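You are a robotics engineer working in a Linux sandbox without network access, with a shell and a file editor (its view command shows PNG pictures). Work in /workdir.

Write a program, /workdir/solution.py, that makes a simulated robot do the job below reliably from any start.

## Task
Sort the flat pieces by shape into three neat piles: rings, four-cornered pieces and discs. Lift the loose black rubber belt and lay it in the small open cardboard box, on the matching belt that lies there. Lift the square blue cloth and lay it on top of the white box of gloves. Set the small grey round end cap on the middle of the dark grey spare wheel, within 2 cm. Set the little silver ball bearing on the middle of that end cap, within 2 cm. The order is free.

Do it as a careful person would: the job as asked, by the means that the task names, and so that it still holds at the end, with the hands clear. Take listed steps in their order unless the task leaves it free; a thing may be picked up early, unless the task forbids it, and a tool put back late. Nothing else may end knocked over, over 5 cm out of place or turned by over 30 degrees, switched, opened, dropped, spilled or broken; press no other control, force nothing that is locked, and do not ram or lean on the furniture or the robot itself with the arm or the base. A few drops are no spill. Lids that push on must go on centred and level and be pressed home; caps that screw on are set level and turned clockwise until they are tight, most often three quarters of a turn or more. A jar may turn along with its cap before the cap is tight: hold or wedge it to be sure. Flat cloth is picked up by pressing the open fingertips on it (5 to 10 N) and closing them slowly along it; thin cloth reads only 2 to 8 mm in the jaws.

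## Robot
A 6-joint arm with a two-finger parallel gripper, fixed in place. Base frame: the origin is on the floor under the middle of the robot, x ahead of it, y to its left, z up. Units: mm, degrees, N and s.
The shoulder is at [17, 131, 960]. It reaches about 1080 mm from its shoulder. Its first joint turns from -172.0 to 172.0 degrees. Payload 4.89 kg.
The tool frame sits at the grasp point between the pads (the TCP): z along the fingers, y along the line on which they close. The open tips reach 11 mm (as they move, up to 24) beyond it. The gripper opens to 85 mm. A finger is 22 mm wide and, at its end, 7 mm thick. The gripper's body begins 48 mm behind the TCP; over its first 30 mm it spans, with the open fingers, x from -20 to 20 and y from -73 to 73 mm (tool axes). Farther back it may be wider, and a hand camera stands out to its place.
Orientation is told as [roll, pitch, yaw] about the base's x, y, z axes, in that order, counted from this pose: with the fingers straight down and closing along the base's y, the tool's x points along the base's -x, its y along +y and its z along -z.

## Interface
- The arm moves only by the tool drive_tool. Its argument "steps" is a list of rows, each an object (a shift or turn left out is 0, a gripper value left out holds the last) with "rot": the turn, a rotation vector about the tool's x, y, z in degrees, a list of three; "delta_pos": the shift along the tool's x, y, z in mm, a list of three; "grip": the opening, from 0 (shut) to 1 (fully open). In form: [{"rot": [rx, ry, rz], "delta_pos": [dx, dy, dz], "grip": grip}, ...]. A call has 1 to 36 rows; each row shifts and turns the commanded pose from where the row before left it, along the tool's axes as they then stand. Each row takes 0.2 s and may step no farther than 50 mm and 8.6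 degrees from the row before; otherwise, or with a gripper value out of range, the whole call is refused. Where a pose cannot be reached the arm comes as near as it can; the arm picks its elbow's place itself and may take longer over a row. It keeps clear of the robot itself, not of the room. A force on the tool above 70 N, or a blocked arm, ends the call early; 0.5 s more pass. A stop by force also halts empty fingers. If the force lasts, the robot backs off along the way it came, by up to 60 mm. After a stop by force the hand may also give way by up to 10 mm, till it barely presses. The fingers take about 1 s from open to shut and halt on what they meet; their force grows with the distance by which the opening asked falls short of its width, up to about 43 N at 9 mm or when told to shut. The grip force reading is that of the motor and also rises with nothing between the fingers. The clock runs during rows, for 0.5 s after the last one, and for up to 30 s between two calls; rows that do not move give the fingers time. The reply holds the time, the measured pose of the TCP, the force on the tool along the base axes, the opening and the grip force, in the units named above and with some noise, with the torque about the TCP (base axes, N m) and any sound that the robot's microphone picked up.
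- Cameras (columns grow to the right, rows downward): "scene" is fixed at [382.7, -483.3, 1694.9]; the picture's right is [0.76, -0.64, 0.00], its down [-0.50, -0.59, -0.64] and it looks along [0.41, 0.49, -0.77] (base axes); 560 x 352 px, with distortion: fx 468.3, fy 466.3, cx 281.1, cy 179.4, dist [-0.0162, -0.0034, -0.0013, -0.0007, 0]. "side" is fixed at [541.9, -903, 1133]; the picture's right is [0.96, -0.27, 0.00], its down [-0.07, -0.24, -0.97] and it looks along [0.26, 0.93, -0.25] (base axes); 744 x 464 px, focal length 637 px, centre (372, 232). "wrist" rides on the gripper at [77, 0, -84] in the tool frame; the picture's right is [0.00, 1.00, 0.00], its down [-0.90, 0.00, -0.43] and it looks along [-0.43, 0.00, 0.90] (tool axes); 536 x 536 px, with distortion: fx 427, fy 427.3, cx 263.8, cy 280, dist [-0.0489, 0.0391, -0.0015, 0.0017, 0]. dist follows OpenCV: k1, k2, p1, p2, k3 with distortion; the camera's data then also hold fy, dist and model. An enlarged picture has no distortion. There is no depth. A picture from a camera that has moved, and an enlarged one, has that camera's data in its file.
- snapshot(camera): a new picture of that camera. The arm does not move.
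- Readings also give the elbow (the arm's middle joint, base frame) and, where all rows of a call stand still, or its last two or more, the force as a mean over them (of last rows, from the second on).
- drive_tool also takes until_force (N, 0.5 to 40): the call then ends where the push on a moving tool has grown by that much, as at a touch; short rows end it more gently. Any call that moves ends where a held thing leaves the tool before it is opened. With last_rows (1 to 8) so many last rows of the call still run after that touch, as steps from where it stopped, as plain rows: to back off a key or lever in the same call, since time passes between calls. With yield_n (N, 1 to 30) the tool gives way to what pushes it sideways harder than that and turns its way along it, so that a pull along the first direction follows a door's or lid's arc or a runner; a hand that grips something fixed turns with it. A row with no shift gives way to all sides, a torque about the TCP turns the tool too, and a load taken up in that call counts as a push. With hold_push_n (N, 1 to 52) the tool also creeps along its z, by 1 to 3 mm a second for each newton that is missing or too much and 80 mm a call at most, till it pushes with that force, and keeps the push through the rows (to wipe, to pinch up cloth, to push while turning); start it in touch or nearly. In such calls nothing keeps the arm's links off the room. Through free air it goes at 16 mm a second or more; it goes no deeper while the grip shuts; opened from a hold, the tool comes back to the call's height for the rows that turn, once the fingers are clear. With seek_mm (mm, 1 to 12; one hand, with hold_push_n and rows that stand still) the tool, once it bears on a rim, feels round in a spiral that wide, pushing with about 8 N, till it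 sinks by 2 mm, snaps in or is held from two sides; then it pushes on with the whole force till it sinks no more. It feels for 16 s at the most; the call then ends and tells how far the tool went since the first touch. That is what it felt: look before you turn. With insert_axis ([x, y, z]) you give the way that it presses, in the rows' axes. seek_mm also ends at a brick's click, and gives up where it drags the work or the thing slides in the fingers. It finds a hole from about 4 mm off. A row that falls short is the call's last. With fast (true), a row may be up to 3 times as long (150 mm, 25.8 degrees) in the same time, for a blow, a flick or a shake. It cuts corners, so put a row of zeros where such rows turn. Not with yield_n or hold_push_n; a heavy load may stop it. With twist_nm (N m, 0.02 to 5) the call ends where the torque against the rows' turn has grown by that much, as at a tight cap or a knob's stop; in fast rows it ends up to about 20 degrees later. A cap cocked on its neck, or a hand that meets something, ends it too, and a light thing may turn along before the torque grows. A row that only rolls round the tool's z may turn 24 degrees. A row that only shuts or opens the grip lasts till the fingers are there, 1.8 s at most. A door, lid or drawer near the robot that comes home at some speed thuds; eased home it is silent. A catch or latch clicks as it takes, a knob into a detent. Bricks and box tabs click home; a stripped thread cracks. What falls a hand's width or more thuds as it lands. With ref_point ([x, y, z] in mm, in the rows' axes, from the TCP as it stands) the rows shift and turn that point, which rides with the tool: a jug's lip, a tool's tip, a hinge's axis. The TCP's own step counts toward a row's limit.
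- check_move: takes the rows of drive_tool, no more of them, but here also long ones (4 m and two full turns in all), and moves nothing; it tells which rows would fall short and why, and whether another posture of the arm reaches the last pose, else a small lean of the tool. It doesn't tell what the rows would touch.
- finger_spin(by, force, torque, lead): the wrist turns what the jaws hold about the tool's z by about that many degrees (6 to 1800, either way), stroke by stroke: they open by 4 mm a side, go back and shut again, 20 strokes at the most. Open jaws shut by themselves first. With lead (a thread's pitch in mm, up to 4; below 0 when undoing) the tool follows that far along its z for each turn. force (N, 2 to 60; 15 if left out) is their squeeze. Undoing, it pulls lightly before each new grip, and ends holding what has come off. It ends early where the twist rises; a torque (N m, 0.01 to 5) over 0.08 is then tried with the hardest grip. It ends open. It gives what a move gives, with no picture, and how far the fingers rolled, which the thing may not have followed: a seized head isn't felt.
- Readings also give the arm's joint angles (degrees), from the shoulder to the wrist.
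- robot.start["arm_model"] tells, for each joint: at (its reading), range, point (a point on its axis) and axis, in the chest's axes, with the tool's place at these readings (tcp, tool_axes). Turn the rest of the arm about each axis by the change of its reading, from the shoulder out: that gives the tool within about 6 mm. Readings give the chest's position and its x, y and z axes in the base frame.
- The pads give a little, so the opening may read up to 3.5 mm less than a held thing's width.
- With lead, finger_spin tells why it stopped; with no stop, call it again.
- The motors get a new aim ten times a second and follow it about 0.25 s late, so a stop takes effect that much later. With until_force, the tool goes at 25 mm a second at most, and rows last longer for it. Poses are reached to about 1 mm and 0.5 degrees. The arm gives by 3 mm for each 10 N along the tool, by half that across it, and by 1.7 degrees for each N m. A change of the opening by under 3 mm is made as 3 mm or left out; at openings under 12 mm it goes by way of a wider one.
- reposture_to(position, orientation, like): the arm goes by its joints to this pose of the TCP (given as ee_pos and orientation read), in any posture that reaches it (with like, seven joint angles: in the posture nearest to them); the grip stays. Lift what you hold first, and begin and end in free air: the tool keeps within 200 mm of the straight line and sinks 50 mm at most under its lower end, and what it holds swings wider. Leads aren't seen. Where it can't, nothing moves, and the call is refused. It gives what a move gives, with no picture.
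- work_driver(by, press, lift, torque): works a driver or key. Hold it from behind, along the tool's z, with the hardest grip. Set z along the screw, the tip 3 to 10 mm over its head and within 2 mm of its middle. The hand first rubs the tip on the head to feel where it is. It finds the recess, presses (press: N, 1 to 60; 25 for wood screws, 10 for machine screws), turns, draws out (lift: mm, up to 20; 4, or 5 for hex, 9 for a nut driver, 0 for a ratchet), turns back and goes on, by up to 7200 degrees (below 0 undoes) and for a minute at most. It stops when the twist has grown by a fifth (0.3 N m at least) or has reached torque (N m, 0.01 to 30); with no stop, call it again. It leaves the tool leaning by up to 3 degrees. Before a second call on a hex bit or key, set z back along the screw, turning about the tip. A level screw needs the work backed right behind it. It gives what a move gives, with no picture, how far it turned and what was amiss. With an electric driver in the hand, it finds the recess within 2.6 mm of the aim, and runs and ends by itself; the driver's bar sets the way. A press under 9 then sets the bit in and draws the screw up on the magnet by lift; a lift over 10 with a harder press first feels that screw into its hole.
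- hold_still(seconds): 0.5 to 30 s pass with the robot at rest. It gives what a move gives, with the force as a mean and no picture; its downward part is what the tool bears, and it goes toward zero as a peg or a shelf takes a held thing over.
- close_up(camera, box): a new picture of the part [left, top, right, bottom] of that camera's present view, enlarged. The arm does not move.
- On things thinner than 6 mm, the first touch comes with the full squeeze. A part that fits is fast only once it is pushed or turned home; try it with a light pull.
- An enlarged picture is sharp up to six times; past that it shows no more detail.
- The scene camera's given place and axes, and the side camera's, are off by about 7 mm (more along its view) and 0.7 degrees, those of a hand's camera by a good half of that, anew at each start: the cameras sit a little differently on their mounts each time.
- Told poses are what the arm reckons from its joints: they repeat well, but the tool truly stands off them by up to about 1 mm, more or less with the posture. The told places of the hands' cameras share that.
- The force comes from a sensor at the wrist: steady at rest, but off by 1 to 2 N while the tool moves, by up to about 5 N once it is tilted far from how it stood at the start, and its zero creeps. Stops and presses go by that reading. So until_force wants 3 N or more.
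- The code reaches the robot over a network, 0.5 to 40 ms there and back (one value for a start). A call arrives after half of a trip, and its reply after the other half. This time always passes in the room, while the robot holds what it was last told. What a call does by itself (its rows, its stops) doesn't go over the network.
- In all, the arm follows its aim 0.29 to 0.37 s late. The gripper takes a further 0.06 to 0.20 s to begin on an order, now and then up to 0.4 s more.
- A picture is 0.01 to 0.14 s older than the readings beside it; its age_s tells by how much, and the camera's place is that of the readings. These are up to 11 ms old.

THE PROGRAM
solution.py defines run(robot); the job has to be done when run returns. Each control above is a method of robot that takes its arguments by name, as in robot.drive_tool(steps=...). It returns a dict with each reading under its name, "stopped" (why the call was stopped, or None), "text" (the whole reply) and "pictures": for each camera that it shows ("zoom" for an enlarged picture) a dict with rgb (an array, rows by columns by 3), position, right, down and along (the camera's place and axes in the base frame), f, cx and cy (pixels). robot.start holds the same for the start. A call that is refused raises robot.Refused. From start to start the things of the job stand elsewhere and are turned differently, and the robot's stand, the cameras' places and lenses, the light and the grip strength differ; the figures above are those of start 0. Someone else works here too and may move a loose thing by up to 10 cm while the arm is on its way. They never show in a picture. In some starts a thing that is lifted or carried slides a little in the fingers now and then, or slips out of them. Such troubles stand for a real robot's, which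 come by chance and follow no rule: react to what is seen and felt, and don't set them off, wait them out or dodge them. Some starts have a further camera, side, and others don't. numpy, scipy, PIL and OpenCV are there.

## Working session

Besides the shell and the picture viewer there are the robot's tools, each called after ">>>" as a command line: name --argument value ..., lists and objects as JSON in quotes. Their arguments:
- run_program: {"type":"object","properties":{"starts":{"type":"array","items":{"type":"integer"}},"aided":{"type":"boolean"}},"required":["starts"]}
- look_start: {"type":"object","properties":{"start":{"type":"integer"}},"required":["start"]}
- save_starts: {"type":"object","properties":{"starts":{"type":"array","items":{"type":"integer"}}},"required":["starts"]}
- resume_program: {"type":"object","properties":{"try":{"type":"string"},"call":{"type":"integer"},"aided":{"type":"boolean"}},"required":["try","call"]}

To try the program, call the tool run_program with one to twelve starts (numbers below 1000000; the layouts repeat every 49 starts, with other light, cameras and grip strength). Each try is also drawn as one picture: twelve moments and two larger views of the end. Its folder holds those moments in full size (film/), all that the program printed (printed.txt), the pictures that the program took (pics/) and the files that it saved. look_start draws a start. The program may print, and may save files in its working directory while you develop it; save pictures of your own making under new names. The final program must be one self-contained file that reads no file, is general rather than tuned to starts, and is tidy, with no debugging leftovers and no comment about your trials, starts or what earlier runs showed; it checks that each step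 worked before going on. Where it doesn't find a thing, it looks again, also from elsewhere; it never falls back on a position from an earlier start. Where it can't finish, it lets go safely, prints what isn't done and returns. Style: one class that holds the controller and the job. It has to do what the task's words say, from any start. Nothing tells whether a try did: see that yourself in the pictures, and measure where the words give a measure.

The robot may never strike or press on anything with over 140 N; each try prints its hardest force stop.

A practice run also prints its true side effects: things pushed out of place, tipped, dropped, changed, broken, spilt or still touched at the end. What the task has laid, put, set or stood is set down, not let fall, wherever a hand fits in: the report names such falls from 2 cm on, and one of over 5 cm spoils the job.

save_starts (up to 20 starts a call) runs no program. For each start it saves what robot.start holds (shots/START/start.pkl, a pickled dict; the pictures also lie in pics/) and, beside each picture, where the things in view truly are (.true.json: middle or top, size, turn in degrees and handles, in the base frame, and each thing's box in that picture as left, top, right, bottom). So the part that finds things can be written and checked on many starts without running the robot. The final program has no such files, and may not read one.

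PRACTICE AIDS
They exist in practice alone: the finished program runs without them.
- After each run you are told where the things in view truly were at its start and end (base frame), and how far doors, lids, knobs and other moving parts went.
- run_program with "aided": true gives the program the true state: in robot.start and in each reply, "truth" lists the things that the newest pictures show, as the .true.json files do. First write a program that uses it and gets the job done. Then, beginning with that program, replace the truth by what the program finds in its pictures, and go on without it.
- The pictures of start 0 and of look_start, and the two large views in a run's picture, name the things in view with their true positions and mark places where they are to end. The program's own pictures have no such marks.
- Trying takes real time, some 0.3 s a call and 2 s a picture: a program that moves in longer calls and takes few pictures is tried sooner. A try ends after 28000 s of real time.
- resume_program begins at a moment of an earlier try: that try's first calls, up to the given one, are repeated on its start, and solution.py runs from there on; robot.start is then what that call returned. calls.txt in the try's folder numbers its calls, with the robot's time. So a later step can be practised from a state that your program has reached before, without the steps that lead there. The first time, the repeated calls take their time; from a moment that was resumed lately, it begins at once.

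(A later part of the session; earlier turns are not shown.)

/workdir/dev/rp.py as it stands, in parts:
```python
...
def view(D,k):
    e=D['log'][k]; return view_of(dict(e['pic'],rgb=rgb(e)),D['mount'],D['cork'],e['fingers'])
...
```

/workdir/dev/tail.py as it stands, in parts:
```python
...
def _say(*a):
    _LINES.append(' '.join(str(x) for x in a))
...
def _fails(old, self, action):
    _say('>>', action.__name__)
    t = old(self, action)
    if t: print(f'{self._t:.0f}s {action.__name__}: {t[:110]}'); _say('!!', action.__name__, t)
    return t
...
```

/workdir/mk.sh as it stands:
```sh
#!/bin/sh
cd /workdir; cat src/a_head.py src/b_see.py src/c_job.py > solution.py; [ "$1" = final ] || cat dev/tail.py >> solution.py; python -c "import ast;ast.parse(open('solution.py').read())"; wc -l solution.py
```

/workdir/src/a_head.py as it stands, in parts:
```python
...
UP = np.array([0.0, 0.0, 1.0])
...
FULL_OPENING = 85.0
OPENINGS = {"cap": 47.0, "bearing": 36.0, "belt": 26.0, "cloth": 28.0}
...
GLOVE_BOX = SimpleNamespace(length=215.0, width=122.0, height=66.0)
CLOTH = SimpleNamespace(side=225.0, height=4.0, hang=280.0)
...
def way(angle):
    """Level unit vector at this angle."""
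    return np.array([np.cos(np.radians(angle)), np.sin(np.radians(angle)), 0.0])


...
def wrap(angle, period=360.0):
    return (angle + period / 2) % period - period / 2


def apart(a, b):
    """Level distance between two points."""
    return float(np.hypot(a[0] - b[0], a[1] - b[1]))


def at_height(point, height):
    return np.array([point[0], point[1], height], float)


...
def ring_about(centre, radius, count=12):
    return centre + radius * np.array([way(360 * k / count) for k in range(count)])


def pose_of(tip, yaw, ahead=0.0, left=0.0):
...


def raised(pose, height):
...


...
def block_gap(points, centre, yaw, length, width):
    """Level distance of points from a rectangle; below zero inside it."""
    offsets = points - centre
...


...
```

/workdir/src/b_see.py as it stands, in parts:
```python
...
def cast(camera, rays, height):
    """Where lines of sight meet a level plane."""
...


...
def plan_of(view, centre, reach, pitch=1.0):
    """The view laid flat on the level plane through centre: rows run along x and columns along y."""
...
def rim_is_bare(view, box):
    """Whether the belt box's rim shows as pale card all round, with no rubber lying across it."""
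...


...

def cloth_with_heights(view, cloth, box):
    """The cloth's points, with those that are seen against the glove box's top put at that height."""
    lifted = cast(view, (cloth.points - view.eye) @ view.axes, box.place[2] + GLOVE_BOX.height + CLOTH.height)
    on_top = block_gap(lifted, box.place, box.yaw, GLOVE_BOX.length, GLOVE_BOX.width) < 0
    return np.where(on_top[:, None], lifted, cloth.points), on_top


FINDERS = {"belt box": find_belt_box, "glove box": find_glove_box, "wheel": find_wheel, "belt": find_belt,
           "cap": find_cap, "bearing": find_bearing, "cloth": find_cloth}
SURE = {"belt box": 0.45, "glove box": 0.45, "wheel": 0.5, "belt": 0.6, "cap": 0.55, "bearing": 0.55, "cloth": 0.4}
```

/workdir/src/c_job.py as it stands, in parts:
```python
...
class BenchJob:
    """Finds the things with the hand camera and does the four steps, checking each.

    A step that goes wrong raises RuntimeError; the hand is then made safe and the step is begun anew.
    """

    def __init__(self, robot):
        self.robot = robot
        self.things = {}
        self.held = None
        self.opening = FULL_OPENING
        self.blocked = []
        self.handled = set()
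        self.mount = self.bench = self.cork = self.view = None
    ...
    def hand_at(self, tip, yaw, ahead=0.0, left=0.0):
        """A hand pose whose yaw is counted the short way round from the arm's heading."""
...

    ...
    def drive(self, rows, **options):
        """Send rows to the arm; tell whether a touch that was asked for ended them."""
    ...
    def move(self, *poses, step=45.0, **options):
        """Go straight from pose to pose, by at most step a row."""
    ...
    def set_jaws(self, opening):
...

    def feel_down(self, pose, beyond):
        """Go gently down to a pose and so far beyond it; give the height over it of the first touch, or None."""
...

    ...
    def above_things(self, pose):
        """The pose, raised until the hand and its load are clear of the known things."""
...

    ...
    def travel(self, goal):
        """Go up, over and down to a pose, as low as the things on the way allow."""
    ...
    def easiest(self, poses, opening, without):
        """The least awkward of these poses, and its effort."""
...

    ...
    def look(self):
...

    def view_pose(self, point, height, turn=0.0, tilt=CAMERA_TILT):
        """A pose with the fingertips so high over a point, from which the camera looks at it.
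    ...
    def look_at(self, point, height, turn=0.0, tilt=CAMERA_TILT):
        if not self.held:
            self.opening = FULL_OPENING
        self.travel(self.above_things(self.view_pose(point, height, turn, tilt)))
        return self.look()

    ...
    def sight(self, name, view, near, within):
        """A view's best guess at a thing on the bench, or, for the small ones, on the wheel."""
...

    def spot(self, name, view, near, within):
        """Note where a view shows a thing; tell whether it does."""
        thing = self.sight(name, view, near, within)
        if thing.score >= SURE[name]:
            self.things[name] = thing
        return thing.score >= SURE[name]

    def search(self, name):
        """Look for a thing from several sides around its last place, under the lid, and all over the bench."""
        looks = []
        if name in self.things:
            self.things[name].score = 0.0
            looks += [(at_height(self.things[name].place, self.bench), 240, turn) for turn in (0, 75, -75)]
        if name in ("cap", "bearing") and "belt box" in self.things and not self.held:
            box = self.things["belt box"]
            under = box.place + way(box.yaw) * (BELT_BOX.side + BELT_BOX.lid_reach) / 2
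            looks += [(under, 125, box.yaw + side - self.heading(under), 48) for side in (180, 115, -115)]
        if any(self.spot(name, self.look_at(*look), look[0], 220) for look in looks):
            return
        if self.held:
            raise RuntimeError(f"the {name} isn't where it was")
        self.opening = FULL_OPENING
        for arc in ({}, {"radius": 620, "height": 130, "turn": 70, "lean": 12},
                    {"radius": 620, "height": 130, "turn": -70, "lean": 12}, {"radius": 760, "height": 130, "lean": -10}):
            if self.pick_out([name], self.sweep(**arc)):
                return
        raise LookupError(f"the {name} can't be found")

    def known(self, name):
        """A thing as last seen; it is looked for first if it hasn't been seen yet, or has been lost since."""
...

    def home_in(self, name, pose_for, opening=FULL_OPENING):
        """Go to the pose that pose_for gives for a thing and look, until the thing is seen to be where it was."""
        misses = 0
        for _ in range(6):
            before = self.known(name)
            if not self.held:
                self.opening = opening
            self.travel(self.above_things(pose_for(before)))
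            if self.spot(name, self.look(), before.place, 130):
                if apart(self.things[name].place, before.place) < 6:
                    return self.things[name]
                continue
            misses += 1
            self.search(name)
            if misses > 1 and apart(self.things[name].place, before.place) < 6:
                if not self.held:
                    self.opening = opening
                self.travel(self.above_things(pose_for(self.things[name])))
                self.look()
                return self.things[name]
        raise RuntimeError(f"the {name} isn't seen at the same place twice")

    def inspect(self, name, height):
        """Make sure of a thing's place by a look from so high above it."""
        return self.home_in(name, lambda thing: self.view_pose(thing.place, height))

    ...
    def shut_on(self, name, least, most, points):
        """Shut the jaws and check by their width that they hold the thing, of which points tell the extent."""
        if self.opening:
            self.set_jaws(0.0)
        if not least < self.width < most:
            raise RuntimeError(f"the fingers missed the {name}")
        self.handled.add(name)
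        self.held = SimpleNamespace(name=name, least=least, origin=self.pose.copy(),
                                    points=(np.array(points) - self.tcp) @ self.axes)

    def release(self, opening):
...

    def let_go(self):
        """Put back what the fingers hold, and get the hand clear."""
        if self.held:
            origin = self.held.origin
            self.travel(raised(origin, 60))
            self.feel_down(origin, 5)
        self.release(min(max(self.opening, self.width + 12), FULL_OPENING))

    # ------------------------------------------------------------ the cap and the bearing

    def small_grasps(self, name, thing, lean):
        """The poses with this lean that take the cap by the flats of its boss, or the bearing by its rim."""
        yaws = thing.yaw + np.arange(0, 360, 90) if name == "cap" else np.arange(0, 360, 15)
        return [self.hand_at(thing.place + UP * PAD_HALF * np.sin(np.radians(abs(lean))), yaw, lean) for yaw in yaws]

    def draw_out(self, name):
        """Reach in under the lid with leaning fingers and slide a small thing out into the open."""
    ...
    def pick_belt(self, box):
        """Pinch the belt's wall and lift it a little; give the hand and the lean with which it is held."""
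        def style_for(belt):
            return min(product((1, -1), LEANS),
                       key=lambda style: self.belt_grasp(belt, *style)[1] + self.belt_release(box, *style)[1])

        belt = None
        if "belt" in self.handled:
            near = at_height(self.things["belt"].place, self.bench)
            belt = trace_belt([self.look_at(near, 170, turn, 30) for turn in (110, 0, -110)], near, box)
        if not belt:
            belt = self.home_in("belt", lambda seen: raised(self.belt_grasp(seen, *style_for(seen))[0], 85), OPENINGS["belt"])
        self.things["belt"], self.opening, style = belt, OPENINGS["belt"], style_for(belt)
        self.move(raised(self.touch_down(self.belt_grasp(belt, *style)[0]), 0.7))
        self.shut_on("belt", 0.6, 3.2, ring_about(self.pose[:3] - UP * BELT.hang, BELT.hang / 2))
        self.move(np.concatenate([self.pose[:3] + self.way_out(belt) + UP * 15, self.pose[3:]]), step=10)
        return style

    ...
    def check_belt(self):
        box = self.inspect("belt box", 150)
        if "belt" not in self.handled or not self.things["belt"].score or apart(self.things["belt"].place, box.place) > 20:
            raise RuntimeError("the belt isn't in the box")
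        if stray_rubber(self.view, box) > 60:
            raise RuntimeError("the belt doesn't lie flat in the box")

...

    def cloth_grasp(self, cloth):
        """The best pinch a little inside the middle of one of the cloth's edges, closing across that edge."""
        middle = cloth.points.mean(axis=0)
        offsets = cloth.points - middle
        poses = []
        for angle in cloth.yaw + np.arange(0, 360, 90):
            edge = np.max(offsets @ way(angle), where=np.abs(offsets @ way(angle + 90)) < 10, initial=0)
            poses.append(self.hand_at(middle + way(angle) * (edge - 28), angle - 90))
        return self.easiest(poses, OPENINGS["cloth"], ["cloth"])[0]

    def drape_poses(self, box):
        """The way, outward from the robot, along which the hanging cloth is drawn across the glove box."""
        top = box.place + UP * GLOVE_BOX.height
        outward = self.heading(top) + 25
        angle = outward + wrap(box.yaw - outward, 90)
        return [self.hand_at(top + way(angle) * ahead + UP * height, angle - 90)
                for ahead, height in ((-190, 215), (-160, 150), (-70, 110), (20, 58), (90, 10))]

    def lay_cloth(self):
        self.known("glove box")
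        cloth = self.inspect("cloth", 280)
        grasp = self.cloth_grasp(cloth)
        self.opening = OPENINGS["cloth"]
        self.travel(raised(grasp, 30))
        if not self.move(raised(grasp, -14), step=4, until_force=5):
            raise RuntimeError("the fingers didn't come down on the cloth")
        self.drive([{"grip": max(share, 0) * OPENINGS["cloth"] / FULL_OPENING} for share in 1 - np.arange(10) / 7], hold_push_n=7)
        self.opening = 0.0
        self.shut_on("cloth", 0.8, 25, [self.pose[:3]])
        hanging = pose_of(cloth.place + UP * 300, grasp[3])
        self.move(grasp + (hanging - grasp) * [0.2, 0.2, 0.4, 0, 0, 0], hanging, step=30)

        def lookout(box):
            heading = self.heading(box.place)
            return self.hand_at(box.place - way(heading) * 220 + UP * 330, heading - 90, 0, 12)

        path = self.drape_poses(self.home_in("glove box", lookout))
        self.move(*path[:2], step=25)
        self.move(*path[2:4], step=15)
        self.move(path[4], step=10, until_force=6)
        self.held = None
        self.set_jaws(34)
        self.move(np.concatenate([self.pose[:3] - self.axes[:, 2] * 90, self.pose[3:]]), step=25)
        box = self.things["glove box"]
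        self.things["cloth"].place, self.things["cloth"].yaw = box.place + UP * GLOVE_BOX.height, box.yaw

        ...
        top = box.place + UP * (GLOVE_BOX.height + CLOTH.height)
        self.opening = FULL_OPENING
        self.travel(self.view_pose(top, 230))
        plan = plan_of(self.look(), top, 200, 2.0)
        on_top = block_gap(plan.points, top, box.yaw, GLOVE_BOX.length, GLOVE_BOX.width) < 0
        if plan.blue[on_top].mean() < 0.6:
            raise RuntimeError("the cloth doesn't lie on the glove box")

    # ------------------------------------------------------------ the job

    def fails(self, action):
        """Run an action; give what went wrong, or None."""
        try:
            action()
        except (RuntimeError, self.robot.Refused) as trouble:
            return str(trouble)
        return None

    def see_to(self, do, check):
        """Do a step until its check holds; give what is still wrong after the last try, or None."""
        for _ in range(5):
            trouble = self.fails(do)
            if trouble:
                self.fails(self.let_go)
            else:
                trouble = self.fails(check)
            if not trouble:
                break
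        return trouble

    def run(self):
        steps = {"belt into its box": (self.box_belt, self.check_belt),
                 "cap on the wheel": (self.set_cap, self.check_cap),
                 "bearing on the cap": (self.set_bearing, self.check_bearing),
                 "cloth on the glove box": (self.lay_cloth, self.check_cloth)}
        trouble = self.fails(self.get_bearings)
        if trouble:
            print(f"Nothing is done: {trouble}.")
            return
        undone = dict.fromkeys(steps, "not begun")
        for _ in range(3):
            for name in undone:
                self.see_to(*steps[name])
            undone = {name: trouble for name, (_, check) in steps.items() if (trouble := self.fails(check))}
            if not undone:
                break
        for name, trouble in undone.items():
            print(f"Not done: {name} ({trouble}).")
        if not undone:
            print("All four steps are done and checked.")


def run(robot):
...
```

```bash
cd /workdir; python - <<'EOF'
import re
def sub(path, old, new, n=1):
    s=open(path).read(); assert s.count(old)==n, (path, old[:60], s.count(old)); open(path,'w').write(s.replace(old,new))
def between(path, a, b, new):
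    s=open(path).read(); i=s.index(a); j=s.index(b,i); open(path,'w').write(s[:i]+new+s[j:])
B='src/b_see.py'; C='src/c_job.py'
between(B,'def cloth_with_heights','FINDERS = {','''def cloth_points(view, cloth, box):
    """The cloth's points in a view, with those that show against the glove box's top put at that height."""
    lifted = cast(view, (cloth.points - view.eye) @ view.axes, box.place[2] + GLOVE_BOX.height + CLOTH.height)
    on_top = block_gap(lifted, box.place, box.yaw, GLOVE_BOX.length, GLOVE_BOX.width) < 0
    return np.where(on_top[:, None], lifted, cloth.points)


''')
sub(C,'''    A step that goes wrong raises RuntimeError; the hand is then made safe and the step is begun anew.
''','''    A step that goes wrong raises RuntimeError; the hand is then made safe and the step is begun anew.
    A step whose things are nowhere to be found raises LookupError and is put off.
''')
between(C,'    def spot(self','    def search(self','''    def spot(self, name, view, near, within):
        """Note where a view shows a thing; tell whether it does."""
        thing = self.sight(name, view, near, within)
        if thing.score < SURE[name]:
            return False
        if name == "belt box" and "belt" in self.handled:
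            thing.yaw = self.things[name].yaw + wrap(thing.yaw - self.things[name].yaw, 90)
        self.things[name] = thing
        return True

''')
between(C,'    def home_in(self','    def inspect(self','''    def home_in(self, name, pose_for, opening=FULL_OPENING):
        """Go to the pose that pose_for gives for a thing and look, until the thing is seen to be where it was.

        If it doesn't show from there, a look from elsewhere has to bear out its place.
        """
        borne_out = False
        for _ in range(7):
            before = self.known(name)
            self.opening = 0.0 if self.held else opening
            self.travel(self.above_things(pose_for(before)))
            shows = self.spot(name, self.look(), before.place, 130)
            if not (shows or borne_out):
                self.search(name)
            steady = apart(self.things[name].place, before.place) < 6
            if steady and (shows or borne_out):
                return self.things[name]
            borne_out = steady
        raise RuntimeError(f"the {name} isn't seen at the same place twice")

''')
sub(C,'''        if not self.held:
            self.opening = FULL_OPENING
        self.travel(self.above_things(self.view_pose(point''','''        self.opening = 0.0 if self.held else FULL_OPENING
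        self.travel(self.above_things(self.view_pose(point''')
sub(C,'''        if not least < self.width < most:
            raise RuntimeError(f"the fingers missed the {name}")
        self.handled.add(name)
        self.held = SimpleNamespace(name=name, least=least, origin''','''        if not least < self.width < most:
            self.blocked.append(self.pose)
            raise RuntimeError(f"the fingers missed the {name}")
        self.handled.add(name)
        self.held = SimpleNamespace(name=name, least=least / 2, origin''')
between(C,'    def let_go(self','    # ------------------------------------------------------------ the cap','''    def put_back(self):
        origin = self.held.origin
        self.travel(raised(origin, 60))
        self.feel_down(origin, 5)

    def let_go(self):
        """Put back what the fingers hold, and get the hand clear."""
        if self.held:
            self.fails(self.put_back)
        self.release(min(max(self.opening, self.width + 12), FULL_OPENING))

''')
sub(C,'self.shut_on("belt", 0.6, 3.2,','self.shut_on("belt", 1.0, 3.2,')
sub(C,'''        if stray_rubber(self.view, box) > 60:
            raise RuntimeError("the belt doesn't lie flat in the box")''','''        if not rim_is_bare(self.view, box):
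            raise RuntimeError("the belt lies across the box's rim")''')
between(C,'    def cloth_grasp(self','    def drape_poses','''    def cloth_grasp(self, cloth):
        """The best pinch a little inside the middle of one of the cloth's edges, closing across that edge."""
        points = cloth_points(self.view, cloth, self.things["glove box"])
        middle = points.mean(axis=0)
        poses = []
        for angle in cloth.yaw + np.arange(0, 360, 90):
            ahead, aside = (points - middle) @ way(angle), (points - middle) @ way(angle + 90)
            edge = np.max(ahead, where=np.abs(aside) < 10, initial=0)
            poses.append(self.hand_at(points[np.argmin(np.hypot(ahead - edge + 28, aside))], angle - 90))
        return self.easiest(poses, OPENINGS["cloth"], ["cloth"])[0]

''')
between(C,'    def lay_cloth(self','    # ------------------------------------------------------------ the job','''    def pick_cloth(self):
        """Pinch the cloth and lift it until it hangs over the place where it lay."""
        cloth = self.inspect("cloth", 280)
        grasp = self.cloth_grasp(cloth)
        self.opening = OPENINGS["cloth"]
        self.travel(raised(grasp, 30))
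        self.blocked.append(grasp)
        if not self.move(raised(grasp, -14), step=4, until_force=5):
            raise RuntimeError("the fingers didn't come down on the cloth")
        self.opening = 0.0
        shares = np.maximum(1 - np.arange(10) / 7, 0)
        self.drive([{"grip": share * OPENINGS["cloth"] / FULL_OPENING} for share in shares], hold_push_n=7)
        self.shut_on("cloth", 2.0, 25, ring_about(self.pose[:3] - UP * CLOTH.hang, 40))
        self.blocked.pop()
        hanging = pose_of(at_height(cloth.place, grasp[2] + CLOTH.hang + 20), grasp[3])
        self.move(grasp + (hanging - grasp) * [0.2, 0.2, 0.4, 0, 0, 0], hanging, step=30)

    def lay_cloth(self):
        def lookout(box):
            heading = self.heading(box.place)
            return self.hand_at(box.place - way(heading) * 220 + UP * 330, heading - 90, 0, 12)

        self.known("glove box")
        self.pick_cloth()
        box = self.home_in("glove box", lookout)
        path = self.drape_poses(box)
        self.move(*path[:2], step=25)
        self.move(*path[2:4], step=15)
        self.move(path[4], step=10, until_force=6)
        self.things["cloth"].place, self.things["cloth"].yaw = box.place + UP * GLOVE_BOX.height, box.yaw
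        self.held = None
        self.set_jaws(34)
        self.move(np.concatenate([self.pose[:3] - self.axes[:, 2] * 90, self.pose[3:]]), step=25)

    def check_cloth(self):
        box = self.known("glove box")
        top = box.place + UP * (GLOVE_BOX.height + CLOTH.height)
        plan = plan_of(self.look_at(top, 230), top, 200, 2.0)
        if plan.blue[block_gap(plan.points, top, box.yaw, GLOVE_BOX.length, GLOVE_BOX.width) < 0].mean() < 0.4:
            raise RuntimeError("the cloth doesn't lie on the glove box")
        if apart(plan.points[plan.blue > 0.5].mean(axis=0), top) > 32:
            raise RuntimeError("the cloth doesn't lie on the middle of the glove box")

''')
between(C,'    def fails(self','    def run(self):','''    def fails(self, action):
        """Run an action; give what went wrong, or None."""
        try:
            action()
        except (RuntimeError, LookupError, self.robot.Refused) as trouble:
            return trouble
        return None

    def see_to(self, do, check):
        """Do a step until its check holds, a few times at the most."""
        for _ in range(4):
            trouble = self.fails(do)
            if trouble:
                self.fails(self.let_go)
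            else:
                trouble = self.fails(check)
            if not trouble or isinstance(trouble, LookupError):
                return

''')
sub('dev/tail.py',"{t[:110]}","{repr(t)[:130]}")
sub('dev/tail.py',"_say('!!', action.__name__, t)","_say('!!', action.__name__, repr(t))")
EOF
./mk.sh
```

```text
1144 solution.py
```

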